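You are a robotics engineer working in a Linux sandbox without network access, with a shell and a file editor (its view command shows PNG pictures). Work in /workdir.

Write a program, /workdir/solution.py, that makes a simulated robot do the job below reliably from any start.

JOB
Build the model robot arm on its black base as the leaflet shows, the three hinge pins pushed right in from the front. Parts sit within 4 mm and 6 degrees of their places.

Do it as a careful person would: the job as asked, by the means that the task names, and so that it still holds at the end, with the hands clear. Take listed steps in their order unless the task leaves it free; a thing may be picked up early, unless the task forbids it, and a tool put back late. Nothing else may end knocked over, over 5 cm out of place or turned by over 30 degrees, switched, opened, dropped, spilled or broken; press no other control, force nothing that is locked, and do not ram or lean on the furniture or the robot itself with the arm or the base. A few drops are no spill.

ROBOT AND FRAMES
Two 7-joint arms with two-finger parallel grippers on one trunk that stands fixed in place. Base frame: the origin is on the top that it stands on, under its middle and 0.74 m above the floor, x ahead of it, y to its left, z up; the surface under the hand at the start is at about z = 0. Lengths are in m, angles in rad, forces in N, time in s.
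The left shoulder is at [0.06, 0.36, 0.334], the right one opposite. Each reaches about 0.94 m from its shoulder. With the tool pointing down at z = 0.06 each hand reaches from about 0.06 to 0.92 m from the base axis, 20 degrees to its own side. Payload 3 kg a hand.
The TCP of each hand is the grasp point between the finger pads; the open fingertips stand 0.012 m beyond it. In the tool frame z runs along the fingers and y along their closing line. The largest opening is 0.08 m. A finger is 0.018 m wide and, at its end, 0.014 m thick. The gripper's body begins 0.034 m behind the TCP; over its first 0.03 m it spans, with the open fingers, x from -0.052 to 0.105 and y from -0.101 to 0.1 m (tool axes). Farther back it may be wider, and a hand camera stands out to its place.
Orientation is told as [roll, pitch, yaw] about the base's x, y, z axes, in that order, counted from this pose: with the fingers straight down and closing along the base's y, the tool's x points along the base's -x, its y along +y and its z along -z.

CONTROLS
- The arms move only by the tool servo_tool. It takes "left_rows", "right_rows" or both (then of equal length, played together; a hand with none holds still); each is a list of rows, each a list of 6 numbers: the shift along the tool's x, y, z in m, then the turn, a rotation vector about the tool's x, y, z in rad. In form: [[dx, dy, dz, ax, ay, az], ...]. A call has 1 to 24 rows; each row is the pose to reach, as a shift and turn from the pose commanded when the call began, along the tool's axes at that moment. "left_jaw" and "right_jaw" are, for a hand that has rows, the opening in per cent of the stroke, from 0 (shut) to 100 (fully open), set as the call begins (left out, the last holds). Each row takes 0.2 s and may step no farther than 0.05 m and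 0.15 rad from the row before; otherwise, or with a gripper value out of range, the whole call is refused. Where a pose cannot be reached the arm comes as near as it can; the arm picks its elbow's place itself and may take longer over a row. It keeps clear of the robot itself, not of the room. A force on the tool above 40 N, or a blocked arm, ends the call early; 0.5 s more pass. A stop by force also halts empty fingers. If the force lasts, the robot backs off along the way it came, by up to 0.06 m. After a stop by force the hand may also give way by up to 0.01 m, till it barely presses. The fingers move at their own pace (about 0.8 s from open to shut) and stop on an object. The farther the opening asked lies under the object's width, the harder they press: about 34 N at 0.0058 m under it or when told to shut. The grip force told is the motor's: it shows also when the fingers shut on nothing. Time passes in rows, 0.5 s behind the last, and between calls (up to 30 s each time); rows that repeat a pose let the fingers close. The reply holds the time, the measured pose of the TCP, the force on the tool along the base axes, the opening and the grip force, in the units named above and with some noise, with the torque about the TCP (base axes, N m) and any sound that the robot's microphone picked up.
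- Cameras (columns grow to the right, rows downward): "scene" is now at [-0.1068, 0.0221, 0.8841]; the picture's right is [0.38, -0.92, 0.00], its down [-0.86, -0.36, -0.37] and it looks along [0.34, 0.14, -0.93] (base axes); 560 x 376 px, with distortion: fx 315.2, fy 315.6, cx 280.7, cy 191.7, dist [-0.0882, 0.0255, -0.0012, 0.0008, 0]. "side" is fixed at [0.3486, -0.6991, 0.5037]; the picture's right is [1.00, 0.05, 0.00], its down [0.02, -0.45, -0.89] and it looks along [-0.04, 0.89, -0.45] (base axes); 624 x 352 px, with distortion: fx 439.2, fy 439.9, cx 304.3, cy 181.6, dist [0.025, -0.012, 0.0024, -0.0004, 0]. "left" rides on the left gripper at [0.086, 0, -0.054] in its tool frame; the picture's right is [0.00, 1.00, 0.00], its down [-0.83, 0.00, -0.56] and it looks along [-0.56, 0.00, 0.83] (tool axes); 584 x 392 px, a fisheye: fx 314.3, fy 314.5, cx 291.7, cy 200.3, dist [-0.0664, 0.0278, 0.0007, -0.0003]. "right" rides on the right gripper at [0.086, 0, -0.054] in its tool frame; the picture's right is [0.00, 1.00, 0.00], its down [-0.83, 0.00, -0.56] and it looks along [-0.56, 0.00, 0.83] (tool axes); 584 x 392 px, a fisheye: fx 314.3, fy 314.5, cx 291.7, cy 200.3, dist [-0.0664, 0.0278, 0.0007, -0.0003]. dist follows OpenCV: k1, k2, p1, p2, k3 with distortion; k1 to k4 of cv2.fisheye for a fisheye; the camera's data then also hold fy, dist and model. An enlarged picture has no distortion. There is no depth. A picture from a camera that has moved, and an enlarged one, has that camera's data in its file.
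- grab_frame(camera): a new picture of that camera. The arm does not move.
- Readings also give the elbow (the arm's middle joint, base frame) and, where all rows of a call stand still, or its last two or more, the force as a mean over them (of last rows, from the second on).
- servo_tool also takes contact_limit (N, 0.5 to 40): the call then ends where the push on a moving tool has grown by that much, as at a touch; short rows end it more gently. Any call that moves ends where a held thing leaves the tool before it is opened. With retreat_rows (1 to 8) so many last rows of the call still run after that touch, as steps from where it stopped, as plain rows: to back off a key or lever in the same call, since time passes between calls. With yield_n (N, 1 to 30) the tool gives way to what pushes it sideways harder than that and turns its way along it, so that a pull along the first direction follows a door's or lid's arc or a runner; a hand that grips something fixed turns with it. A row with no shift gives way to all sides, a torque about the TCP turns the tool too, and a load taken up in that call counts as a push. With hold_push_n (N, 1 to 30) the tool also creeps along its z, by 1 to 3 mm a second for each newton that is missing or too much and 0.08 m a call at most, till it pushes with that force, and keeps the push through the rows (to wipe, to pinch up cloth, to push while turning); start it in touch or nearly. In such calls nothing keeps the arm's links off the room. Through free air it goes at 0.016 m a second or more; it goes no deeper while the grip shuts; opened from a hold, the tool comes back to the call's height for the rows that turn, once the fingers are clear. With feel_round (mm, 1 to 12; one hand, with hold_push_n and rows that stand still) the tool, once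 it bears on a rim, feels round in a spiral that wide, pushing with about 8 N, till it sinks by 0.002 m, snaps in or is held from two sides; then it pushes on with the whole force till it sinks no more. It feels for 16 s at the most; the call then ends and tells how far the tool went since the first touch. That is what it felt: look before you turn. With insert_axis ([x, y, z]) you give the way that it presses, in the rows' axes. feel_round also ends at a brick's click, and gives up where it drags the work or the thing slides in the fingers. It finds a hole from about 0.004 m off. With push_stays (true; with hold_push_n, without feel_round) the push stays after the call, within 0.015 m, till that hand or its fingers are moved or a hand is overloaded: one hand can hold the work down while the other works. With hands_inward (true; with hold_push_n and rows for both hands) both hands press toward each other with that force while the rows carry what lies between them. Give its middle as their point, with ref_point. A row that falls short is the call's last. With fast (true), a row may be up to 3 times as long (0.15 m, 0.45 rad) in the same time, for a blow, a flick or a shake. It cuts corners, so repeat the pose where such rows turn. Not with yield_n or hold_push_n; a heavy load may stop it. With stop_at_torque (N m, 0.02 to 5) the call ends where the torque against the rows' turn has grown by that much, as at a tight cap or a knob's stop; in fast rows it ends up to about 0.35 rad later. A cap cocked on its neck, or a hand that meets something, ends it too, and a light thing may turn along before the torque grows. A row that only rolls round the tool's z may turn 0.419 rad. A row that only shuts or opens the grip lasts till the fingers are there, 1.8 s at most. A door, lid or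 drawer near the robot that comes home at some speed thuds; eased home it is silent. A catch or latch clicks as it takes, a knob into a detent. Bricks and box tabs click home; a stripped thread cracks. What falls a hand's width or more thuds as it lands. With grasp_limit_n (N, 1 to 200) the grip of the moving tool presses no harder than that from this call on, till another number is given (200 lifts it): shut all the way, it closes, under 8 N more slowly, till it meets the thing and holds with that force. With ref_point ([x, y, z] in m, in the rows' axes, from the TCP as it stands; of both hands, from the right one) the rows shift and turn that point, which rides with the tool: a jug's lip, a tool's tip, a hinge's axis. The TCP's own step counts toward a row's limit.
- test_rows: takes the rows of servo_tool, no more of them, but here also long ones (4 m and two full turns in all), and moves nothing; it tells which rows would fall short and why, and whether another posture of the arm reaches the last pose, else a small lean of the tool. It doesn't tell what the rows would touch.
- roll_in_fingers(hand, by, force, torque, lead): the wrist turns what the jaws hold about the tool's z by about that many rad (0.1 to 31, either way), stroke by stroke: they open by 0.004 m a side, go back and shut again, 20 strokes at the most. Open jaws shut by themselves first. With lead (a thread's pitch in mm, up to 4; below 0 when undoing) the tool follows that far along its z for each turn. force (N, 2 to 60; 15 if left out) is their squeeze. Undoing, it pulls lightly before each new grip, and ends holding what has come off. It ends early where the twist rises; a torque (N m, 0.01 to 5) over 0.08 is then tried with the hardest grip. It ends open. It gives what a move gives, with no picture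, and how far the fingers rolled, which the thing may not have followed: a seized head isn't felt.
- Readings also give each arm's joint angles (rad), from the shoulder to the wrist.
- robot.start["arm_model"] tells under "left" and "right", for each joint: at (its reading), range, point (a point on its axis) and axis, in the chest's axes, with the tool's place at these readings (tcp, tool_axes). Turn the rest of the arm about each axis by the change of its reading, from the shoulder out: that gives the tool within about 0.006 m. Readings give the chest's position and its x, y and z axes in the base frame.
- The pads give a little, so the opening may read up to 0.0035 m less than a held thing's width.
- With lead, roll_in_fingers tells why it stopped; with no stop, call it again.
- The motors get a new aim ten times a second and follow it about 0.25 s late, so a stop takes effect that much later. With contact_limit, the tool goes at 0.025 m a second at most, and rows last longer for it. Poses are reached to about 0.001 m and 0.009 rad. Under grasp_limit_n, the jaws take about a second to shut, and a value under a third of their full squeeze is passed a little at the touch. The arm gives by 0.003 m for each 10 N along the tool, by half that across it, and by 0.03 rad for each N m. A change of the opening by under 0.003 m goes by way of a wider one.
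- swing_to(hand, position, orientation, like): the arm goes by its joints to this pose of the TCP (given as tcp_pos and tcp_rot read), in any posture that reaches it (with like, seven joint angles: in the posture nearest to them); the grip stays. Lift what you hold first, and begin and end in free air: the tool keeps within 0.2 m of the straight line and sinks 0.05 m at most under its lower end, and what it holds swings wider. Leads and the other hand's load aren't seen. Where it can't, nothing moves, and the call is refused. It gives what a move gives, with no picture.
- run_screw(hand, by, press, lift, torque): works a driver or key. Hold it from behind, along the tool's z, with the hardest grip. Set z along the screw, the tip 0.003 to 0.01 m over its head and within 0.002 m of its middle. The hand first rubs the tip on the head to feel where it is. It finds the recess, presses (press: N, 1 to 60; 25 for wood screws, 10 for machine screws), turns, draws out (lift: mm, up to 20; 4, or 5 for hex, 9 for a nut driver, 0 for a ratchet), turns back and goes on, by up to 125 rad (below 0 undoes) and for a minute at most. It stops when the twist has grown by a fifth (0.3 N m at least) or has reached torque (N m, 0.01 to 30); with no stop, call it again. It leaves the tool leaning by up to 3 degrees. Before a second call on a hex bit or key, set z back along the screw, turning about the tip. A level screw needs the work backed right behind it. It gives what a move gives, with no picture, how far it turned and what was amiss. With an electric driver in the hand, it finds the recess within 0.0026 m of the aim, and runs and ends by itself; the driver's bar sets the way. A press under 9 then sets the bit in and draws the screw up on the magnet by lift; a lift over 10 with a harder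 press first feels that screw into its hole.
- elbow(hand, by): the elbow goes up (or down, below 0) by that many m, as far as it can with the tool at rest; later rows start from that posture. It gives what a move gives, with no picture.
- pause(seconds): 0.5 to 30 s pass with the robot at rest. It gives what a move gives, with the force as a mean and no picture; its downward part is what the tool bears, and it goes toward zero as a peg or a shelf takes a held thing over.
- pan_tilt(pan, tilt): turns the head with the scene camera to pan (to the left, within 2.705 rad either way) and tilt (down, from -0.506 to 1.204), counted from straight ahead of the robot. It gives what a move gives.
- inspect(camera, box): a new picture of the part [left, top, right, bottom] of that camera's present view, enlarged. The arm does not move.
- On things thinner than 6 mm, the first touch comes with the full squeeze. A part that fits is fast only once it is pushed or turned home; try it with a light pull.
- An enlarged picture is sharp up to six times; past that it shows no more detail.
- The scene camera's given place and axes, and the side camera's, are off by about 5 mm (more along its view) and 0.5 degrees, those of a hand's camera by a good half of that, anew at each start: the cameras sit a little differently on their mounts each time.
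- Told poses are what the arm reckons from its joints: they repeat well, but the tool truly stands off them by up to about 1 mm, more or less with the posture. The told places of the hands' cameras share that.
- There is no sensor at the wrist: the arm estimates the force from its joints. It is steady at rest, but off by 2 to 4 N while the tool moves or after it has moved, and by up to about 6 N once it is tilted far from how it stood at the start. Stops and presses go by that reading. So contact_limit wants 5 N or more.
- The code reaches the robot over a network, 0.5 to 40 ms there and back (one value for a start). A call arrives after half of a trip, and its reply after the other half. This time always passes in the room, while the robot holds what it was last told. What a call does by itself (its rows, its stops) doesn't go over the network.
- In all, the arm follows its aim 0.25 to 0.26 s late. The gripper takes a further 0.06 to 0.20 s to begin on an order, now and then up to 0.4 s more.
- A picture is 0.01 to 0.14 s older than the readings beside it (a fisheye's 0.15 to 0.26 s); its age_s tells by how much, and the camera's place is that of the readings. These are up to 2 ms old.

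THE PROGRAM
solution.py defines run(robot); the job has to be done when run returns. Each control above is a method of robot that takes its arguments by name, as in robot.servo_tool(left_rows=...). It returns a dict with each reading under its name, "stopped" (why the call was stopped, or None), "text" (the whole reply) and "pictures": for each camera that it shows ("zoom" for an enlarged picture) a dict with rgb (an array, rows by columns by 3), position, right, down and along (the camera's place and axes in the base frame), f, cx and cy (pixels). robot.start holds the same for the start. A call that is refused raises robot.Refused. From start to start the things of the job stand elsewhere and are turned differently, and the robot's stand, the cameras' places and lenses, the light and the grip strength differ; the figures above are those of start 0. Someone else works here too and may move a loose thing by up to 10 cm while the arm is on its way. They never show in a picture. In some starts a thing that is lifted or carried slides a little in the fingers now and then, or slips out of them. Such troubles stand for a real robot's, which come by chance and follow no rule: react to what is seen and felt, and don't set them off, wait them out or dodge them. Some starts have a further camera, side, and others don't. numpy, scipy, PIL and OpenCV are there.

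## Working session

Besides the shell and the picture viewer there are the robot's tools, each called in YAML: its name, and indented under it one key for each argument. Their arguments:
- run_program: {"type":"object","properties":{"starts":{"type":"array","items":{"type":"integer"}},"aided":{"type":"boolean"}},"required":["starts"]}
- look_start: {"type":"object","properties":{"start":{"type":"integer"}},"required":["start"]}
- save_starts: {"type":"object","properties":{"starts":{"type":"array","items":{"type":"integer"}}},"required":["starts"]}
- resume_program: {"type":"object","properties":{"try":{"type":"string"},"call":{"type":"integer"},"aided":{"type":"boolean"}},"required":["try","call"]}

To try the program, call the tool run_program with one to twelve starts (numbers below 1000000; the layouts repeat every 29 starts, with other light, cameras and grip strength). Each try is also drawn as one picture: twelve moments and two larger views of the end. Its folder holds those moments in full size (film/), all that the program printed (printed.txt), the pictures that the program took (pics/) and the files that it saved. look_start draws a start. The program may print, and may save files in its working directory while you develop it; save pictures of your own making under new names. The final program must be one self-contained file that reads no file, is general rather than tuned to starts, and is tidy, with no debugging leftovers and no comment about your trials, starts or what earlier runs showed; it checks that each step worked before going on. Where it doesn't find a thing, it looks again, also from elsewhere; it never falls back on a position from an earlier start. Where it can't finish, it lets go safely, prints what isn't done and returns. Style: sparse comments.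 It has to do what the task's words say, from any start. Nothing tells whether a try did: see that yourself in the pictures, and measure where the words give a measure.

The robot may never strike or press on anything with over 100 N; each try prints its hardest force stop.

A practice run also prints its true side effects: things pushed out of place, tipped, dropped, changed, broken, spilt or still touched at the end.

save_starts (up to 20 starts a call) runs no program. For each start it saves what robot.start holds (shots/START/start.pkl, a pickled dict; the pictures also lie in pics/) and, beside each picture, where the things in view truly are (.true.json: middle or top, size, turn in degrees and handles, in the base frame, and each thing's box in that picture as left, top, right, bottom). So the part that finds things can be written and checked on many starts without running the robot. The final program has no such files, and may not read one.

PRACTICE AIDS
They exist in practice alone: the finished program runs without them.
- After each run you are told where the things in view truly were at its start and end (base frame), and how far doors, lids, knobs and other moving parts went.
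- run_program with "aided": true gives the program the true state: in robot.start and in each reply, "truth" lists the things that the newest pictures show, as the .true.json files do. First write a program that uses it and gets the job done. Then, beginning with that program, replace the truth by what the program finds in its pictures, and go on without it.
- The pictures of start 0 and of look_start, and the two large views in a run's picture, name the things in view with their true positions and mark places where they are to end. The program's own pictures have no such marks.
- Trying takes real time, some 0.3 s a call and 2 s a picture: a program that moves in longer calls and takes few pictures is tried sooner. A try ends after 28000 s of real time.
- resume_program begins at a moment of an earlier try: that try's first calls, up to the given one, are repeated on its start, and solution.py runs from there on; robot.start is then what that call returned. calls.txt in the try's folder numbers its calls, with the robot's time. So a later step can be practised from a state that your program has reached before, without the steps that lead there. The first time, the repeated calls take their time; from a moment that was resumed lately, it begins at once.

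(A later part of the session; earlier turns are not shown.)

```bash
cd /workdir; cat src/a_geom.py src/b_parts.py
```

```text
"""Builds the model robot arm of the leaflet: find a part, plan a grip, measure it in the hand, fit it, check it."""
import copy
import functools
import heapq
import itertools

import cv2
import numpy as np
from scipy.linalg import block_diag
from scipy.spatial import ConvexHull
from scipy.spatial.transform import Rotation

MM = 1e-3
DEG = np.pi / 180
EX, EY, EZ = np.eye(3)


# ---------------------------------------------------------------- geometry

def _plane_turn(angle, i, j):
    angle = np.asarray(angle, float)
    R = np.zeros(angle.shape + (3, 3))
    R[..., 3 - i - j, 3 - i - j] = 1
    R[..., i, i] = R[..., j, j] = np.cos(angle)
    R[..., j, i] = np.sin(angle)
    R[..., i, j] = -np.sin(angle)
    return R


def rx(angle):
    return _plane_turn(angle, 1, 2)


def ry(angle):
    return _plane_turn(angle, 2, 0)


def rz(angle):
    return _plane_turn(angle, 0, 1)


def unit(v):
    return v / (np.linalg.norm(v, axis=-1, keepdims=True) + 1e-12)


def dot(a, b):
    return np.einsum("...i,...i->...", a, b)


def turn(rotvec):
    return cv2.Rodrigues(np.array(rotvec, float))[0]


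def rotvec(R):
    sine = (R[..., [2, 0, 1], [1, 2, 0]] - R[..., [1, 2, 0], [2, 0, 1]]) / 2
    size = np.sqrt(dot(sine, sine)) + 1e-15
    angle = np.arctan2(size, (np.einsum("...ii", R) - 1) / 2)
    return Rotation.from_matrix(R).as_rotvec() if angle.max() > 3 else sine * (angle / size)[..., None]


def swing_between(a, b):
    axis = np.cross(a, b)
    if np.linalg.norm(axis) < 1e-9:
        axis = np.cross(a, np.eye(3)[np.argmin(abs(a))])
    return turn(unit(axis) * np.arccos(np.clip(a @ b, -1, 1)))


def pose(R=None, p=(0, 0, 0)):
    T = np.eye(4)
    if R is not None:
        T[:3, :3] = R
    T[:3, 3] = p
    return T


def inv(T):
    return pose(T[:3, :3].T, -T[:3, :3].T @ T[:3, 3])


def apply(T, points):
    return points @ T[:3, :3].T + T[:3, 3]


def shifted(T, v):
    return pose(T[:3, :3], T[:3, 3] + v)


def twisted(T, twist, about):
    R = turn(twist[3:])
    return pose(R @ T[:3, :3], about + R @ (T[:3, 3] - about) + twist[:3])


def twist_to(A, B, about):
    """The twist about a point that takes pose A to pose B."""
    D = B @ inv(A)
    return np.r_[apply(D, about) - about, rotvec(D[:3, :3])]


def blend(A, B, t):
    R = A[:3, :3] @ turn(t * rotvec(A[:3, :3].T @ B[:3, :3]))
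    return pose(R, A[:3, 3] + t * (B[:3, 3] - A[:3, 3]))


def gap(A, B):
    return np.linalg.norm(A[:3, 3] - B[:3, 3]), np.linalg.norm(rotvec(A[:3, :3].T @ B[:3, :3]))


def heading(T):
    return np.arctan2(T[1, 0], T[0, 0])


# ---------------------------------------------------------------- shapes (given in mm)

class Solid:
    """A convex piece of a part."""

    def __init__(self, corners, colour=None, bevel=0.0, rounding=0.0):
        self.colour, self.bevel, self.rounding = colour, bevel * MM, rounding * MM
        self.hull = ConvexHull(np.asarray(corners, float) * MM)
        self.corners = self.hull.points[self.hull.vertices]
        self.planes = self.hull.equations[np.unique(self.hull.equations.round(6), axis=0, return_index=True)[1]]
        self.middle = (self.corners.min(0) + self.corners.max(0)) / 2
        self.half = self.corners.max(0) - self.middle
        self.radius = np.linalg.norm(self.corners - self.middle, axis=1).max()

    def edges(self):
        hull = self.hull
        for i, (corners, others) in enumerate(zip(hull.simplices, hull.neighbors)):
            for k, j in enumerate(others):
                n1, n2 = hull.equations[i, :3], hull.equations[j, :3]
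                if j > i and n1 @ n2 < 1 - 1e-6:
                    a, b = hull.points[np.delete(corners, k)]
                    yield a, b, n1, n2

    def hides(self, points, eye):
        ray = eye - points
        along = np.clip(dot(self.middle - points, ray) / dot(ray, ray), 0, 1)
        near = np.linalg.norm(points + along[:, None] * ray - self.middle, axis=1) < self.radius + MM
        out = points[near] @ self.planes[:, :3].T + self.planes[:, 3] - 0.08 * MM
        rate = ray[near] @ self.planes[:, :3].T
        t = -out / np.where(abs(rate) < 1e-12, 1e-12, rate)
        hidden = np.zeros(len(points), bool)
        hidden[near] = np.where(rate < 0, t, 0).max(1, initial=0) < np.where(rate >= 0, t, 1).min(1, initial=1)
        return hidden

    def distance(self, points):
        return (points @ self.planes[:, :3].T + self.planes[:, 3]).max(-1)

    def skin(self, spacing):
        """Points spread evenly over the surface, corners first."""
        points = [self.corners]
        for a, b, _, _ in self.edges():
            points.append(np.linspace(a, b, int(np.linalg.norm(b - a) / spacing * 3) + 2))
        for a, b, c in self.hull.points[self.hull.simplices]:
            n = int(max(np.linalg.norm(b - a), np.linalg.norm(c - a)) / spacing * 2) + 2
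            u, v = np.triu_indices(n)
            points.append(a + np.outer(u, b - a) / (n - 1) + np.outer(n - 1 - v, c - a) / (n - 1))
        points = np.vstack(points)
        return points[np.unique(np.floor(points / spacing + 0.37), axis=0, return_index=True)[1]]


def box(x, y, z, colour=None, bevel=0.0):
    x, y, z = (v if isinstance(v, tuple) else (-v, v) for v in (x, y, z))
    return Solid(list(itertools.product(x, y, z)), colour, bevel)


def circle(radius, sides=40):
    a = (np.arange(sides) + 0.5) * 2 * np.pi / sides
    return radius * (1 + (np.pi / sides) ** 2 / 3) * np.c_[np.cos(a), np.sin(a)]


def rectangle(u, v, cut=0.0):
    (u0, u1), (v0, v1) = (w if isinstance(w, tuple) else (-w, w) for w in (u, v))
    if not cut:
        return np.array([(u0, v0), (u1, v0), (u1, v1), (u0, v1)], float)
    return np.array([(u0 + cut, v0), (u1 - cut, v0), (u1, v0 + cut), (u1, v1 - cut),
                     (u1 - cut, v1), (u0 + cut, v1), (u0, v1 - cut), (u0, v0 + cut)], float)


def lift(outline, axis, level):
    return np.insert(np.asarray(outline, float), axis, level, axis=1)


def prism(outline, axis, levels, colour=None, bevel=0.0):
    return Solid(np.vstack([lift(outline, axis, level) for level in levels]), colour, bevel)


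def lathe(profile, colour=None, bevel=0.0, at=(0, 0)):
    corners = np.vstack([lift(circle(r) + at, 2, z) for r, z in profile])
    return Solid(corners, colour, bevel, max(r for r, _ in profile))


def mouth(outline, axis, level, side, hosts=(0,), steep=0.2):
    """The rim of a hole in the face of the host solids that looks along one axis."""
    return lift(outline, axis, level) * MM, side * np.eye(3)[axis], hosts, steep


def band(radius, level, hosts):
    """The line round a cylinder where its colour changes."""
    return lift(circle(radius), 2, level) * MM, lift(circle(1), 2, 0), hosts, 0.25


class Hider:
    """Convex solids that block the view."""

    def __init__(self, solids):
        self.solids = solids
        corners = np.vstack([s.corners for s in solids])
        self.corners = corners[ConvexHull(corners).vertices]
        self.middle = (corners.min(0) + corners.max(0)) / 2
        self.radius = np.linalg.norm(corners - self.middle, axis=1).max()

    def hides(self, points, eye):
        return np.any([s.hides(points, eye) for s in self.solids], axis=0)


class Shape(Hider):
    """Convex solids and hole rims, with points sampled along all their edges."""

    def __init__(self, solids, mouths=(), spacing=1.0 * MM):
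        super().__init__(solids)
        self.mouths = mouths
        rows = []

        def add(a, b, n1, n2, bevel, hosts, steep, rim):
            length = np.linalg.norm(b - a)
            trim = bevel if length > 6 * MM else 0
            n = max(1, round((length - 2 * trim) / spacing))
            along = (b - a) / length
            points = a + along * (trim + (np.arange(n)[:, None] + 0.5) / n * (length - 2 * trim))
            rest = np.r_[along, n1, n2, bevel, sum(1 << h for h in hosts), steep, rim, length / n]
            rows.append(np.c_[points, np.tile(rest, (n, 1))])

        for k, solid in enumerate(solids):
            for edge in solid.edges():
                add(*edge, solid.bevel, (k,), 0.12, -1)
        for k, (outline, normal, hosts, steep) in enumerate(mouths):
            for a, b, n in zip(outline, np.roll(outline, 1, axis=0), np.broadcast_to(normal, outline.shape)):
                add(a, b, n, n, 0.0, hosts, steep, k)
        rows = np.vstack(rows)
        hosts = rows[:, 13].astype(int)
        for k, solid in enumerate(solids):
            keep = (solid.distance(rows[:, :3]) > 0.08 * MM) | (hosts >> k & 1 > 0)
            rows, hosts = rows[keep], hosts[keep]
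        self.points, self.tangent, self.n1, self.n2 = (rows[:, i:i + 3].copy() for i in (0, 3, 6, 9))
        self.bevel, self.steep, self.length = rows[:, 12], rows[:, 14], rows[:, 16]
        self.hosts, self.rim = hosts, rows[:, 15].astype(int)
        self.bend = dot(self.n1, self.n2)
        self.luck = (np.arange(len(rows)) * 0.6180339887) % 1

    def distance(self, points):
        return np.min([s.distance(points) for s in self.solids], axis=0)

    def outline(self, eye, spacing):
        """Edge points seen from eye: place, tangent, outward normal (zero on inner edges) and rim number."""
        i = np.flatnonzero(self.luck * spacing < self.length)
        view = unit(eye - self.points[i])
        f1, f2 = dot(view, self.n1[i]), dot(view, self.n2[i])
        contour = f1 * f2 < 0
        inner = (np.minimum(f1, f2) > self.steep[i]) & ((self.bend[i] < 0.85) | (self.rim[i] >= 0))
        keep = contour | inner
        i, view, contour = i[keep], view[keep], contour[keep]
        mean = self.n1[i] + self.n2[i]
        across = unit(np.cross(self.tangent[i], view))
        across *= np.sign(dot(across, mean))[:, None]
        normal = np.where(contour[:, None], across, unit(mean))
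        points = self.points[i] + self.bevel[i, None] * (normal - mean / (1 + self.bend[i, None]))
        seen = np.ones(len(i), bool)
        for k, solid in enumerate(self.solids):
            test = seen & (self.hosts[i] >> k & 1 == 0)
            seen[test] = ~solid.hides(self.points[i[test]], eye)
        return points[seen], self.tangent[i[seen]], (normal * contour[:, None])[seen], self.rim[i[seen]]


# ---------------------------------------------------------------- the kit and the leaflet

def at(x=0.0, y=0.0, z=0.0, R=None):
    return pose(R, np.array([x, y, z]) * MM)


def spins(n):
    return [pose(rz(2 * np.pi * k / n)) for k in range(n)]


class Pinch:
    """A place on a part for the pads: middle (mm), closing axis, width (mm) and how unwelcome it is."""

    def __init__(self, middle, axis, width, cost=0.0):
        self.middle, self.axis, self.width, self.cost = np.array(middle) * MM, axis, width * MM, cost


class Kind:
    """A sort of part: the turns that leave it the same, how it may lie, and the slots it has for other parts."""

    def __init__(self, name, shape, turns=None, pinches=(), count=1, stance=None, sides=(), slots=(), twins=()):
        self.name, self.shape, self.pinches, self.count, self.slots = name, shape, pinches, count, slots
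        self.stances = [pose(swing_between(down, -EZ), (shape.corners @ down).max() * EZ)
                        for down in unit(np.array([-EZ, *sides]))]
        if stance is not None:
            self.stances[0] = stance
        self.round = turns is None
        self.turns = np.array(spins(24) if self.round else turns)
        self.twins = [np.eye(4), *twins]

    def nearest(self, T, wanted):
        """The pose that is the same as T for this part and nearest to the wanted one."""
        if self.round:
            return pose(swing_between(wanted[:3, 2], T[:3, 2]) @ wanted[:3, :3], T[:3, 3])
        return max(T @ self.turns, key=lambda S: np.trace(S[:3, :3].T @ wanted[:3, :3]))


def cross_hole(x, z, half, hosts=(0,)):
    return [mouth(circle(4.6) + (x, z), 1, side * half, side, hosts) for side in (-1, 1)]


HALF_TURN_X, HALF_TURN_Y, HALF_TURN_Z = (pose(R(np.pi)) for R in (rx, ry, rz))
LEVEL = rx(np.pi / 2)

BASE = Kind("base", Shape(
    [box((-72.2, 60), 50, (0, 17.9), "black", 0.6), lathe([(32.9, 17), (32.9, 35.6)], "black", 0.6),
     box(12, 12, (35, 64), "grey", 1.0)],
    [mouth(circle(6.55) + (-52.4, 0), 2, 17.9, 1)]), spins(1), [Pinch((0, 0, 52), EY, 24), Pinch((0, 0, 52), EX, 24)])

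RING = Kind("dial ring", Shape(
    [lathe([(29.5, 0), (29.5, 10)], "yellow", 0.6)],
    [mouth(rectangle(12.5, 12.5), 2, 10, 1), mouth(rectangle(12.5, 12.5), 2, 0, -1)]), spins(4),
    [Pinch(rz(a * DEG) @ (x, 0, z), rz(a * DEG) @ EY, 59, cost + 0.1 * (a > 0))
     for x, z, cost in ((0, 11, 0.0), (0, 13.5, 0.5), (7, 13.5, 1.0)) for a in range(0, 90, 15)])

TURRET = Kind("turret", Shape(
    [lathe([(31, 0), (31, 25.5)], "grey", 0.8), box(23, 20, (25, 64), "grey", 0.6)]
    + [prism([(-23, 25), (23, 25), (23, 64), (17, 70), (-17, 70), (-23, 64)], 1, (s * 10.4, s * 20), "grey", 0.6)
       for s in (-1, 1)],
    cross_hole(0, 50.3, 20, (1, 2, 3))
    + [mouth(rectangle(18.6, 10.6), 2, 64, 1, (1,)), mouth(rectangle(12.5, 12.5), 2, 0, -1)]), spins(2),
    [Pinch((0, 0, 54), EY, 40), Pinch((0, 0, 42), EY, 40, 0.2), Pinch((0, 0, 52), EX, 46, 0.1),
     Pinch((0, 0, 42), EX, 46, 0.3)], sides=[EZ, (0, 4, 1)])

LOWER_ARM = Kind("lower arm", Shape(
    [prism(rectangle(18, 55.2, 2.1), 1, (-10, 10), "teal", 1.0)], cross_hole(0, 31.1, 10) + cross_hole(0, -31.1, 10)),
    [np.eye(4), HALF_TURN_X, HALF_TURN_Y, HALF_TURN_Z],
    [Pinch((0, y, z), EX, 36, cost) for z, cost in ((40, 0.0), (28, 0.1), (16, 0.3), (0, 0.5)) for y in (-4, 4)]
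    + [Pinch((0, 0, 42), EY, 20, 0.2), Pinch((0, 0, 20), EY, 20, 0.4)], stance=at(z=10, R=LEVEL), sides=[EX, EZ])

ELBOW = Kind("elbow housing", Shape(
    [box(24, 20, (5, 78), "grey", 0.6), lathe([(16, 77), (16, 90)], "grey", 0.8),
     prism([(-23, -16), (-23, 16), (-66, 16), (-70, 12), (-70, -12), (-66, -16)], 2, (42, 56), "grey", 1.0)]
    + [prism([(-24, 5), (-19, 0), (19, 0), (24, 5), (24, 9), (-24, 9)], 1, (s * 10.4, s * 20), "grey", 0.6)
       for s in (-1, 1)],
    cross_hole(0, 18, 20) + [mouth(circle(6.6), 2, 90, 1, (1,)), mouth(circle(6.6) + (-53.1, 0), 2, 56, 1, (2,)),
                             mouth(rectangle(10.3, (49.9, 70.3)), 0, 24, 1), mouth(rectangle(18.6, 10.6), 2, 5, -1)]),
    spins(1),
    [Pinch((0, 0, 65), EY, 40), Pinch((0, 0, 52), EY, 40, 0.2), Pinch((0, 0, 36), EY, 40, 0.4),
     Pinch((0, -6, 27), EX, 48, 0.8), Pinch((0, 6, 27), EX, 48, 0.8)]
    + [Pinch((0, 0, z), rz(a * DEG) @ EY, 32, 1.0) for a in range(0, 180, 15) for z in (87.5, 90.5)], sides=[EY, -EY, EX])

FOREARM = Kind("forearm", Shape(
    [box((-23.2, 20.8), 16, 16, "teal", 3.5), box(53, 10, 10, "teal", 1.0)], cross_hole(36.7, 0, 10, (1,))),
    spins(1),
    [Pinch((x, 0, 0), EY, 32, cost) for x, cost in ((8, 0.0), (0, 0.1))]
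    + [Pinch((x, 0, 7), EY, 32, 0.3) for x in (-10, 0, 8)]
    + [Pinch((42, 0, 2), EY, 20, 0.5), Pinch((-40, 0, 2), EY, 20, 1.0), Pinch((8, 0, 0), EZ, 32, 0.5)], sides=[EY],
    twins=[HALF_TURN_Z, pose(LEVEL), pose(LEVEL) @ HALF_TURN_Y])

WRIST = Kind("wrist housing", Shape(
    [prism(np.r_[circle(20) + (52, 0), [(0, 20), (0, -20)]], 2, (-18, 18), "grey", 0.6)],
    cross_hole(16, 0, 20) + [mouth(circle(10.5) + (54, 0), 2, 18 * s, s) for s in (-1, 1)]
    + [mouth(rectangle(10.3, 10.3), 0, 0, -1)]), spins(1),
    [Pinch((38, 0, 0), EY, 40), Pinch((28, 0, 0), EY, 40, 0.1), Pinch((32, 0, 0), EZ, 36, 0.5)]
    + [Pinch((x, 0, 9), EY, 40, 0.3) for x in (12, 30, 48)], sides=[EY, -EX])

MOTOR = Kind("axis motor", Shape(
    [lathe([(14, 16.5), (14, 38), (12, 40)], "black"), lathe([(14, 10.1), (14, 16.5)], "metal", 0.4),
     lathe([(3.2, 0), (6, 2.4), (6, 11)], "metal")], [band(14, 16.5, (0, 1))]),
    pinches=[Pinch((0, 0, 27), EY, 28), Pinch((0, 0, 34), EY, 28, 0.2)], count=3, sides=[EX, EZ])

FLANGE = Kind("tool flange", Shape(
    [lathe([(15, 24.5), (15, 35.2), (14.2, 36)], "grey"), lathe([(8.5, 0), (10, 1.5), (10, 25)], "metal")],
    [mouth(circle(7.5), 2, 36, 1)]),
    pinches=[Pinch((0, 0, 35), EY, 30), Pinch((0, 0, 38.5), EY, 30, 0.2), Pinch((0, 0, 30), EY, 30, 0.5)],
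    sides=[(23, 0, -5), EZ])

PIN = Kind("hinge pin", Shape(
    [lathe([(8.9, 43.2), (8.9, 54.8), (7.7, 56)], "blue"), lathe([(1.4, 0), (4, 5), (4, 44)], "metal")]),
    pinches=[Pinch((0, 0, 54), EY, 18), Pinch((0, 0, 57), EY, 18, 0.3)], count=3, stance=at(z=14, R=LEVEL),
    sides=[(39, 0, -5), EZ])

STYLUS = Kind("stylus", Shape(
    [lathe([(7, 66), (7, 82), (5, 84)], "red"), lathe([(1.5, 0), (5, 10), (5, 67)], "red")]),
    pinches=[Pinch((0, 0, 77), EY, 14), Pinch((0, 0, 80), EY, 14, 0.1)], stance=at(z=4), sides=[(28, 0, -1)])

RACK = Kind("parts rack", Shape(
    [box(135, 20, (0, 14), "white"), lathe([(9.5, 13), (9.5, 36)], "white", at=(122, 0))],
    [mouth(circle(r) + (x, 0), 2, 14, 1) for x, r in ((-103, 6.6), (-45, 6.6), (13, 6.6), (69, 10.5))]), spins(1),
    slots=[(STYLUS, at(122, 0, 4))])

PIN_REST = Kind("pin rest", Shape(
    [box(75, 16, (0, 10), "white")]
    + [box(x, 16, (9, 16), "white") for x in ((-75, -54.5), (-45.5, -4.5), (4.5, 45.5), (54.5, 75))]), spins(2),
    slots=[(PIN, S @ at(x, 25.6, 14, LEVEL)) for x in (-50, 0, 50) for S in spins(2)])

PARTS = (RING, LOWER_ARM, FOREARM, ELBOW, TURRET, WRIST, MOTOR, FLANGE, STYLUS, PIN)
KIT = (BASE, RACK, PIN_REST, *PARTS)


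class Step:
    """A part's place on its host, the way it goes in (host's axes) and how deep (mm)."""

    def __init__(self, title, kind, host, place, way, depth):
        self.title, self.kind, self.host, self.place, self.way, self.depth = title, kind, host, place, way, depth * MM


LEAFLET = (
    Step("dial ring", RING, BASE, at(z=36), -EZ, 28),
    Step("turret", TURRET, BASE, at(z=46), -EZ, 18),
    Step("lower arm", LOWER_ARM, TURRET, at(z=81.3), -EZ, 44),
    Step("shoulder pin", PIN, TURRET, at(0, 23, 50.3, LEVEL), EY, 43),
    Step("elbow housing", ELBOW, LOWER_ARM, at(z=13.1), -EZ, 42),
    Step("elbow pin", PIN, ELBOW, at(0, 23, 18, LEVEL), EY, 43),
    Step("base motor", MOTOR, BASE, at(-52.4, 0, 8), -EZ, 10),
    Step("shelf motor", MOTOR, ELBOW, at(-53.1, 0, 46), -EZ, 10),
    Step("top motor", MOTOR, ELBOW, at(0, 0, 80), -EZ, 10),
    Step("forearm", FOREARM, ELBOW, at(47.2, 0, 60), -EX, 30),
    Step("wrist housing", WRIST, FOREARM, at(20.8), -EX, 32),
    Step("wrist pin", PIN, WRIST, at(16, 23, 0, LEVEL), EY, 43),
    Step("tool flange", FLANGE, WRIST, at(54, 0, -6.5), -EZ, 24.5),
    Step("stylus", STYLUS, FLANGE, at(z=-30), -EZ, 66),
)
```

```bash
cd /workdir; cat src/c_vision.py src/d_body.py
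```

```text
# ---------------------------------------------------------------- pictures and edge fitting

class Picture:
    """An undistorted picture with its camera's pose."""

    def __init__(self, rgb, T, f, centre):
        self.rgb, self.T, self.f, self.centre = rgb, T, f, np.asarray(centre, float)
        self.size = np.array(rgb.shape[1::-1])
        self.levels, self.blind = {}, None

    @property
    def eye(self):
        return self.T[:3, 3]

    @property
    def matrix(self):
        return np.array([[self.f, 0, self.centre[0]], [0, self.f, self.centre[1]], [0, 0, 1]]) @ self.T[:3, :3].T

    def project(self, points):
        v = (points - self.eye) @ self.T[:3, :3]
        return self.f * v[..., :2] / np.maximum(v[..., 2:], 1e-3) + self.centre

    def rays(self, pixels):
        v = (np.asarray(pixels, float) - self.centre) / self.f
        return np.concatenate([v, np.ones_like(v[..., :1])], -1) @ self.T[:3, :3].T

    def ground(self, pixels, height=0.0):
        ray = self.rays(pixels)
        return self.eye + ray * (height - self.eye[2]) / np.minimum(ray[..., 2:], -1e-3)

    def shows(self, points, border=3):
        uv = self.project(points)
        inside = ((uv > border) & (uv < self.size - 1 - border)).all(-1)
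        if self.blind is not None:
            inside[inside] = ~self.blind[tuple(uv[inside].astype(int).T[::-1])]
        return inside

    def cut(self, points, border):
        """The piece of the picture round the points."""
        uv, border = self.project(points), border / self.pixel(points.mean(0))
        (left, top), (right, bottom) = low, _ = np.clip([uv.min(0) - border, uv.max(0) + border], [(0, 0), (8, 8)],
                                                        [self.size - 8, self.size]).astype(int)
        piece = Picture(self.rgb[top:bottom, left:right], self.T, self.f, self.centre - low)
        piece.blind = self.blind[top:bottom, left:right]
        return piece

    def pixel(self, point):
        return (point - self.eye) @ self.T[:3, 2] / self.f

    def gradients(self, blur):
        if blur not in self.levels:
            smooth = cv2.GaussianBlur(self.rgb.astype(np.float32), (0, 0), blur)
            gx, gy = (cv2.Sobel(smooth, cv2.CV_32F, a, 1 - a, scale=blur / 3.2) for a in (1, 0))
            floor = np.percentile(np.linalg.norm(gx[::5, ::5], axis=2), 40)
            self.levels[blur] = gx, gy, 1.0 + 1.5 * floor
        return self.levels[blur]


def sample(image, uv):
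    uv = np.asarray(uv, np.float32)
    return cv2.remap(image, uv[..., 0], uv[..., 1], cv2.INTER_LINEAR, borderMode=cv2.BORDER_REPLICATE)


class Edges:
    """A shape's visible edge points in one picture, each with the picture's edges found across it."""

    def __init__(self, picture, shape, T, reach, hiders=(), count=500):
        self.picture = picture
        self.pixel = picture.pixel(apply(T, shape.middle))
        spacing = max(3 * self.pixel, shape.radius * 16 / count)
        local, tangent, outward, rim = shape.outline(apply(inv(T), picture.eye), spacing)
        points = apply(T, local)
        seen = picture.shows(points)
        for other, place in hiders:
            seen[seen] = ~other.hides(apply(inv(place), points[seen]), apply(inv(place), picture.eye))
        along = picture.project(points + MM * tangent @ T[:3, :3].T) - picture.project(points)
        seen &= np.linalg.norm(along, axis=1) > 0.25 * MM / self.pixel
        self.local, self.rim, points, along = local[seen], rim[seen], points[seen], unit(along[seen])
        self.uv, self.normal = picture.project(points), along[:, ::-1] * [1, -1]
        self.side = np.sign(dot(picture.project(points + MM * outward[seen] @ T[:3, :3].T) - self.uv, self.normal))
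        self.found = self.weight = np.zeros((len(points), 4))
        if len(points):
            self.search(along, max(reach / self.pixel, 4.0))

    def search(self, along, reach):
        blur = 1.0 if reach < 12 else 1.6 if reach < 30 else 2.6
        gx, gy, floor = self.picture.gradients(blur)
        step = 0.8 * blur
        offsets = np.arange(-int(reach / step) - 1, int(reach / step) + 2) * step
        line = self.uv[:, None] + offsets[:, None] * self.normal[:, None]
        gx, gy = (sum(sample(g, line + k * blur * along[:, None]) for k in (-1.5, 0, 1.5)) / 3 for g in (gx, gy))
        nx, ny = self.normal.T[:, :, None, None].astype(np.float32)
        across = np.linalg.norm(gx * nx + gy * ny, axis=2)
        clean = np.maximum(across - 1.5 * np.linalg.norm(gx * ny - gy * nx, axis=2) - 0.5 * floor, 0)
        a, b, c = across[:, :-2], across[:, 1:-1], across[:, 2:]
        strength = np.where((b > a) & (b >= c), clean[:, 1:-1], 0)
        place = offsets[1:-1] + step * 0.5 * (c - a) / np.maximum(2 * b - a - c, 1e-6)
        best = np.argsort(-strength, axis=1)[:, :5]
        strength, self.found = np.take_along_axis(strength, best, 1), np.take_along_axis(place, best, 1)
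        self.weight = strength / (strength + 2 * floor) * (0.4 + 0.6 * strength / (strength.max(1, keepdims=True) + 1e-6))

    def match(self, T, sigma):
        """Offset in m from each point to its likely edge, and how sure that is."""
        now = dot(self.picture.project(apply(T, self.local)) - self.uv, self.normal)
        miss = (self.found - now[:, None]) * self.pixel
        weight = self.weight * np.exp(-0.5 * (miss / max(sigma, 1.1 * self.pixel)) ** 2)
        total = weight.sum(1)
        return (weight * miss).sum(1) / (total + 1e-9), total / (total + 0.15)

    def slopes(self, T, about):
        points = apply(T, self.local)
        R = self.picture.T[:3, :3]
        v = (points - self.picture.eye) @ R
        g = np.c_[self.normal, -dot(self.normal, v[:, :2]) / v[:, 2]] @ R.T * (self.picture.f * self.pixel / v[:, 2:])
        return np.c_[g, np.cross(points - about, g)]


def spread(shift, angle, axes=None):
    """Information matrix of a pose known to within shift (mm) and angle (degrees) along the given axes."""
    A = np.kron(np.eye(2), np.eye(3) if axes is None else axes)
    return A @ np.diag(np.r_[np.ones(3) * shift * MM, np.ones(3) * angle * DEG] ** -2) @ A.T


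FIXED = spread(0.001, 0.0001)


def lever(offset):
    """Turns a twist about one point into the same twist about a point that far away."""
    A = np.eye(6)
    A[:3, 3:] = np.cross(offset, np.eye(3))
    return A


class Guess:
    """A shape, where it is thought to be and how firmly; a fit moves T and fills in the rest."""

    def __init__(self, shape, T, prior, about=None):
        self.shape, self.T, self.start, self.prior = shape, T, T, prior
        self.about = apply(T, shape.middle) if about is None else about
        self.edges, self.info, self.tolerance = [], np.zeros((6, 6)), MM

    @property
    def seen(self):
        return sum(len(e.local) for e in self.edges)

    def score(self, choose=lambda e: e.rim > -2):
        """The share of the chosen edge points that lie on an edge of a picture."""
        sure = np.concatenate([e.match(self.T, self.tolerance)[1][choose(e)] for e in self.edges])
        return float(np.minimum(sure / 0.6, 1).mean()) if len(sure) > 5 else 0.0


class View:
    """A picture, what may hide things in it, and how firmly its camera's pose is known."""

    def __init__(self, picture, hiders=(), prior=FIXED):
        self.picture, self.hiders, self.prior = copy.copy(picture), list(hiders), prior
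        self.start, self.about = picture.T, picture.eye


def fit(guesses, views, reach=4 * MM, count=500, finest=0.0):
    """Moves shapes and cameras together till the shapes' edges lie on the pictures' edges."""
    while True:
        for guess in guesses:
            others = [(g.shape, g.T) for g in guesses if g is not guess]
            guess.edges = [Edges(v.picture, guess.shape, guess.T, reach, v.hiders + others, count) for v in views]
        pixel = min(e.pixel for guess in guesses for e in guess.edges)
        for sigma in np.geomspace(reach / 2, reach / 5, 5):
            fit_step(guesses, views, sigma)
        if reach <= max(4.5 * pixel, finest):
            break
        reach /= 2.2
    for guess in guesses:
        guess.tolerance = max(0.3 * MM, 1.1 * pixel, finest / 3)
    return guesses[0]


def fit_step(guesses, views, sigma):
    n = len(guesses)
    info = block_diag(*[x.prior for x in guesses + views])
    pull = -info @ np.concatenate([twist_to(g.start, g.T, g.about) for g in guesses]
                                  + [twist_to(v.start, v.picture.T, v.about) for v in views])
    for i, guess in enumerate(guesses):
        guess.info = np.zeros((6, 6))
        for k, (view, e) in enumerate(zip(views, guess.edges)):
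            miss, sure = e.match(guess.T, sigma)
            J = e.slopes(guess.T, guess.about)
            # neighbouring points err alike, so many of them count for little more than a few
            weight = sure * 25 / max(len(miss), 100) / max(0.15 * MM, 0.6 * e.pixel, 0.3 * sigma) ** 2
            # one picture tells little of how far away a shape is, as its size and its edges are not known exactly
            sight = guess.about - view.about
            slack = np.c_[J[:, :3] @ sight * 0.015, e.side * max(0.1 * MM, 0.3 * e.pixel)]
            J = np.c_[J, -J @ lever(sight), miss, slack]
            H = (J * weight[:, None]).T @ J
            H = H[:13, :13] - H[:13, 13:] @ np.linalg.solve(H[13:, 13:] + np.eye(2), H[13:, :13])
            both = np.r_[6 * i:6 * i + 6, 6 * (n + k):6 * (n + k) + 6]
            guess.info += H[:6, :6]
            info[np.ix_(both, both)] += H[:12, :12]
            pull[both] += H[:12, 12]
    moves = np.linalg.solve(info, pull).reshape(-1, 6)
    for guess, move in zip(guesses, moves):
        guess.T = twisted(guess.T, move, guess.about)
    for view, move in zip(views, moves[n:]):
        view.picture.T = twisted(view.picture.T, move, view.about)


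# ---------------------------------------------------------------- the robot's own build

UPPER_ARM, FORE_ARM, WRIST_TO_TCP = np.array([[0.0825, 0, 0.316], [-0.0825, 0, 0.384], [-0.088, 0, 0.207]])
FINGERS_DOWN = np.diag([-1.0, 1.0, -1.0])
STROKE = 80 * MM

# balls (x, y, z, radius in mm) that cover each link of the right arm; the left arm is its mirror image
LINKS = (
    ((0, 0, -170, 58), (0, -5, -115, 58), (0, -30, -60, 58), (0, -35, 0, 58), (0, -72, 0, 57)),
    ((0, 35, 0, 58), (0, 72, 0, 57), (0, 30, 60, 58), (0, 5, 115, 58), (0, 0, 170, 57)),
    ((0, 0, 215, 57), (25, 15, 262, 57), (82, 28, 316, 54), (82, 58, 316, 52), (55, 35, 290, 54)),
    ((0, -28, 0, 54), (0, -58, 0, 52), (-35, -32, 35, 54), (-75, -8, 70, 56), (-82, 0, 115, 56)),
    ((0, 0, -220, 56), (0, 40, -185, 42), (0, 72, -150, 32), (0, 85, -110, 28), (0, 88, -70, 30), (0, 80, -25, 40),
     (0, 78, 0, 50), (0, 40, 0, 50)),
    ((0, -8, 0, 50), (-45, 0, -5, 48), (-88, 0, -38, 46), (-88, 0, 0, 48), (-88, 0, 45, 46)),
    ((0, 0, -135, 48),),
)
FOOT = ((0, 0, 105, 62), (0, 0, 50, 72), (-50, 0, 75, 66), (-100, 0, 60, 62), (-10, 62, 15, 34), (-10, -62, 15, 34),
        (-65, 58, 15, 34), (-65, -58, 15, 34), (-120, 50, 15, 34), (-120, -50, 15, 34), (40, 30, 10, 36),
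        (40, -30, 10, 36), (12, 0, 111, 88))
MAST = ([(0, 0, 20, 62), (0, 0, 65, 40)] + [(x, 0, 95, 36) for x in range(-120, 61, 36)]
        + [(-0.3 * h, 0, 100 + h, 45) for h in range(30, 331, 50)] + [(-100, 0, z, 55) for z in range(480, 900, 70)]
        + [(-110, 0, 890, 90)])
HAND_BALLS = ([(0, y, -52, 27) for y in range(-84, 85, 28)] + [(0, y, -80, 36) for y in range(-74, 75, 37)]
              + [(93, 0, -66, 26), (58, 0, -84, 20), (-38, 0, -64, 28), (0, -58, -122, 38), (0, 72, -120, 32),
                 (0, 0, -115, 46)])
FINGER_BALLS = ((0, 7, 4, 14), (0, 9, -12, 15), (0, 12, -27, 17))
HAND_SOLIDS = [
    Solid([(x * s, y * t, z) for x, y, z in ((18, 99, -34), (23, 101, -45), (31, 101, -75), (31, 98, -100))
           for s in (-1, 1) for t in (-1, 1)]),
    box((-53, -20), 16, (-82, -46)), box((76, 106), 14, (-84, -48)),
    prism([(20, -102), (20, -84), (80, -64), (90, -82)], 1, (-14, 14)), lathe([(45, -135), (45, -100)])]
FINGER = [(x * s, y, z) for x, z, ys in ((9, 12, (0, 14)), (10.5, -20, (0, 23)), (10.5, -34, (0, 23)))
          for y in ys for s in (-1, 1)]
HAND_SKIN = np.vstack([s.skin(12 * MM) for s in HAND_SOLIDS])
FINGER_SKIN = Solid(FINGER).skin(6 * MM)
MIRROR = np.array([1, -1, 1])


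def both_fingers(points, width):
    points = points + [0, width / 2, 0]
    return np.vstack([points, points * MIRROR])


def hand_skin(width):
    return np.vstack([both_fingers(FINGER_SKIN, width), HAND_SKIN])


def hand_corners(width):
    return np.vstack([both_fingers(FINGER_SKIN[::6], width), HAND_SKIN[::8]]
                     + [solid.corners for solid in HAND_SOLIDS[:3]])


def hand_shape(width):
    fingers = both_fingers((np.array(FINGER) * [1.1, 1.05, 1] + [0, -0.5, 0.8]) * MM, width).reshape(2, -1, 3) / MM
    shape = Hider(HAND_SOLIDS[:2] + [Solid(f) for f in fingers])
    shape.width = width  # dev
    return shape


def hand_balls(width, side):
    body, finger = np.array(HAND_BALLS) * MM, np.array(FINGER_BALLS) * MM
    fingers = np.c_[both_fingers(finger[:, :3], width), np.tile(finger[:, 3], 2)]
    return np.vstack([body * [1, side, 1, 1], fingers])


def carried(poses, points):
    return points @ np.swapaxes(poses[..., :3, :3], -1, -2) + poses[..., None, :3, 3]


class Arm:
    """The kinematics of one arm; joint angles come in arrays of one posture a row."""

    def __init__(self, start, name):
        model = start["arm_model"][name]
        self.name = name
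        self.low, self.high = np.array(model["range"]).T
        self.shoulder = np.array(model["point"][0]) + start["chest position"]
        self.side = np.sign(model["axis"][0][2])
        self.signs = np.where(np.arange(7) % 2, 1, self.side)
        self.links = [np.array(link) * MM * [1, self.side, 1, 1] for link in LINKS]
        self.radii = np.concatenate([link[:, 3] for link in self.links])
        self.owner = np.concatenate([[k] * len(link) for k, link in enumerate(self.links)])
        self.foot = np.array(FOOT) * MM + [*self.shoulder[:2], 0, 0]
        self.column = np.vstack([self.foot, [[*self.shoulder - h * EZ, 70 * MM] for h in (0, 0.055, 0.11, 0.17)]])

    def frames(self, q):
        q = np.atleast_2d(q) * self.signs
        R = [rz(q[:, 0])]
        for i in range(1, 7):
            R.append(R[-1] @ (ry if i % 2 else rz)(q[:, i]))
        shoulder = np.broadcast_to(self.shoulder, (len(q), 3))
        elbow = shoulder + R[2] @ UPPER_ARM
        wrist = elbow + R[3] @ FORE_ARM
        T = np.zeros((len(q), 7, 4, 4))
        T[..., :3, :3], T[..., 3, 3] = np.stack(R, 1), 1
        T[..., :3, 3] = np.stack([shoulder] * 3 + [elbow, wrist, wrist, wrist + R[5] @ WRIST_TO_TCP], 1)
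        return T

    def tool(self, q):
        return self.frames(q)[0, 6]

    def balls(self, frames):
        return np.concatenate([carried(frames[:, k], link[:, :3]) for k, link in enumerate(self.links)], 1)

    def filled(self, q, gear, margin=10 * MM):
        """All balls of the arm and the gear on its tool, over the given postures."""
        frames = self.frames(q)
        points = np.concatenate([self.balls(frames), carried(frames[:, 6], gear[:, :3])], 1).reshape(-1, 3)
        return np.vstack([np.c_[points, np.tile(np.r_[self.radii, gear[:, 3]] + margin, len(frames))], self.foot])

    def slack(self, q):
        return np.minimum(q - self.low, self.high - q).min(-1)

    def solve(self, poses, samples=48):
        """Postures that put the tool at the poses, for many angles of the last joint, and the pose each is for."""
        poses = np.reshape(poses, (-1, 4, 4))
        index = np.repeat(np.arange(len(poses)), samples)
        q7 = np.tile(np.linspace(self.low[6] + 0.1, self.high[6] - 0.1, samples), len(poses)) * self.side
        R6 = poses[index, :3, :3] @ rz(-q7)
        reach = poses[index, :3, 3] - R6 @ WRIST_TO_TCP - self.shoulder
        a, b = np.linalg.norm(UPPER_ARM), np.linalg.norm(FORE_ARM)
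        cos4 = (dot(reach, reach) - a * a - b * b) / (2 * a * b)
        q4 = (np.arccos(np.clip(cos4, -1, 1)) + np.arctan2(UPPER_ARM[0], UPPER_ARM[2])
              - np.arctan2(FORE_ARM[0], FORE_ARM[2]))
        in4, in6 = ry(-q4) @ UPPER_ARM + FORE_ARM, np.einsum("nji,nj->ni", R6, reach)
        sin5 = -in6[:, 1] / in4[:, 0]
        ok = (abs(cos4) < 0.985) & (abs(sin5) < 1)
        q7, R6, q4, in4, in6, q5 = q7[ok], R6[ok], q4[ok], in4[ok], in6[ok], np.arcsin(sin5[ok])
        found = []
        for q5 in (q5, np.copysign(np.pi, q5) - q5):
            q6 = np.arctan2(in4[:, 0] * np.cos(q5), in4[:, 2]) - np.arctan2(in6[:, 0], in6[:, 2])
            q6 = (q6 + 1.8) % (2 * np.pi) - 1.8
            R3 = R6 @ ry(-q6) @ rz(-q5) @ ry(-q4)
            for s in (1, -1):
                q1, q3 = np.arctan2(s * R3[:, 1, 2], s * R3[:, 0, 2]), np.arctan2(s * R3[:, 2, 1], -s * R3[:, 2, 0])
                found.append(np.c_[q1, s * np.arccos(np.clip(R3[:, 2, 2], -1, 1)), q3, q4, q5, q6, q7] * self.signs)
        q = np.vstack(found)
        inside = self.slack(q) > 0.06
        return q[inside], np.tile(index[ok], 4)[inside]

    def jacobian(self, frames):
        axes = np.where((np.arange(7) % 2)[:, None], frames[..., :3, 1], frames[..., :3, 2]) * self.signs[:, None]
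        return np.concatenate([np.cross(axes, frames[:, 6:, :3, 3] - frames[..., :3, 3]), axes], 2).swapaxes(1, 2)

    def follow(self, q, poses):
        """The postures that rows through these poses lead to, and whether they get there with ease."""
        q, trail, ok = np.atleast_2d(q), [], True
        for T in poses:
            before = q
            for _ in range(2):
                frames = self.frames(q)
                error = np.c_[T[:3, 3] - frames[:, 6, :3, 3], rotvec(T[:3, :3] @ frames[:, 6, :3, :3].swapaxes(1, 2))]
                J = self.jacobian(frames)
                q = q + (np.linalg.solve(J @ J.swapaxes(1, 2) + 1e-5 * np.eye(6), error[..., None]) * J).sum(1)
            ok = ok & (abs(error).max(1) < 0.006) & (abs(q - before).max(1) < 0.3) & (self.slack(q) > 0.05)
            trail.append(q)
        return np.stack(trail, 1), ok

    def nimbleness(self, q):
        """Small near postures from which the tool cannot move every way."""
        J = self.jacobian(self.frames(q)) * np.array([1, 1, 1, 0.3, 0.3, 0.3])[:, None]
        return np.linalg.svd(J, compute_uv=False)[:, -1]
```

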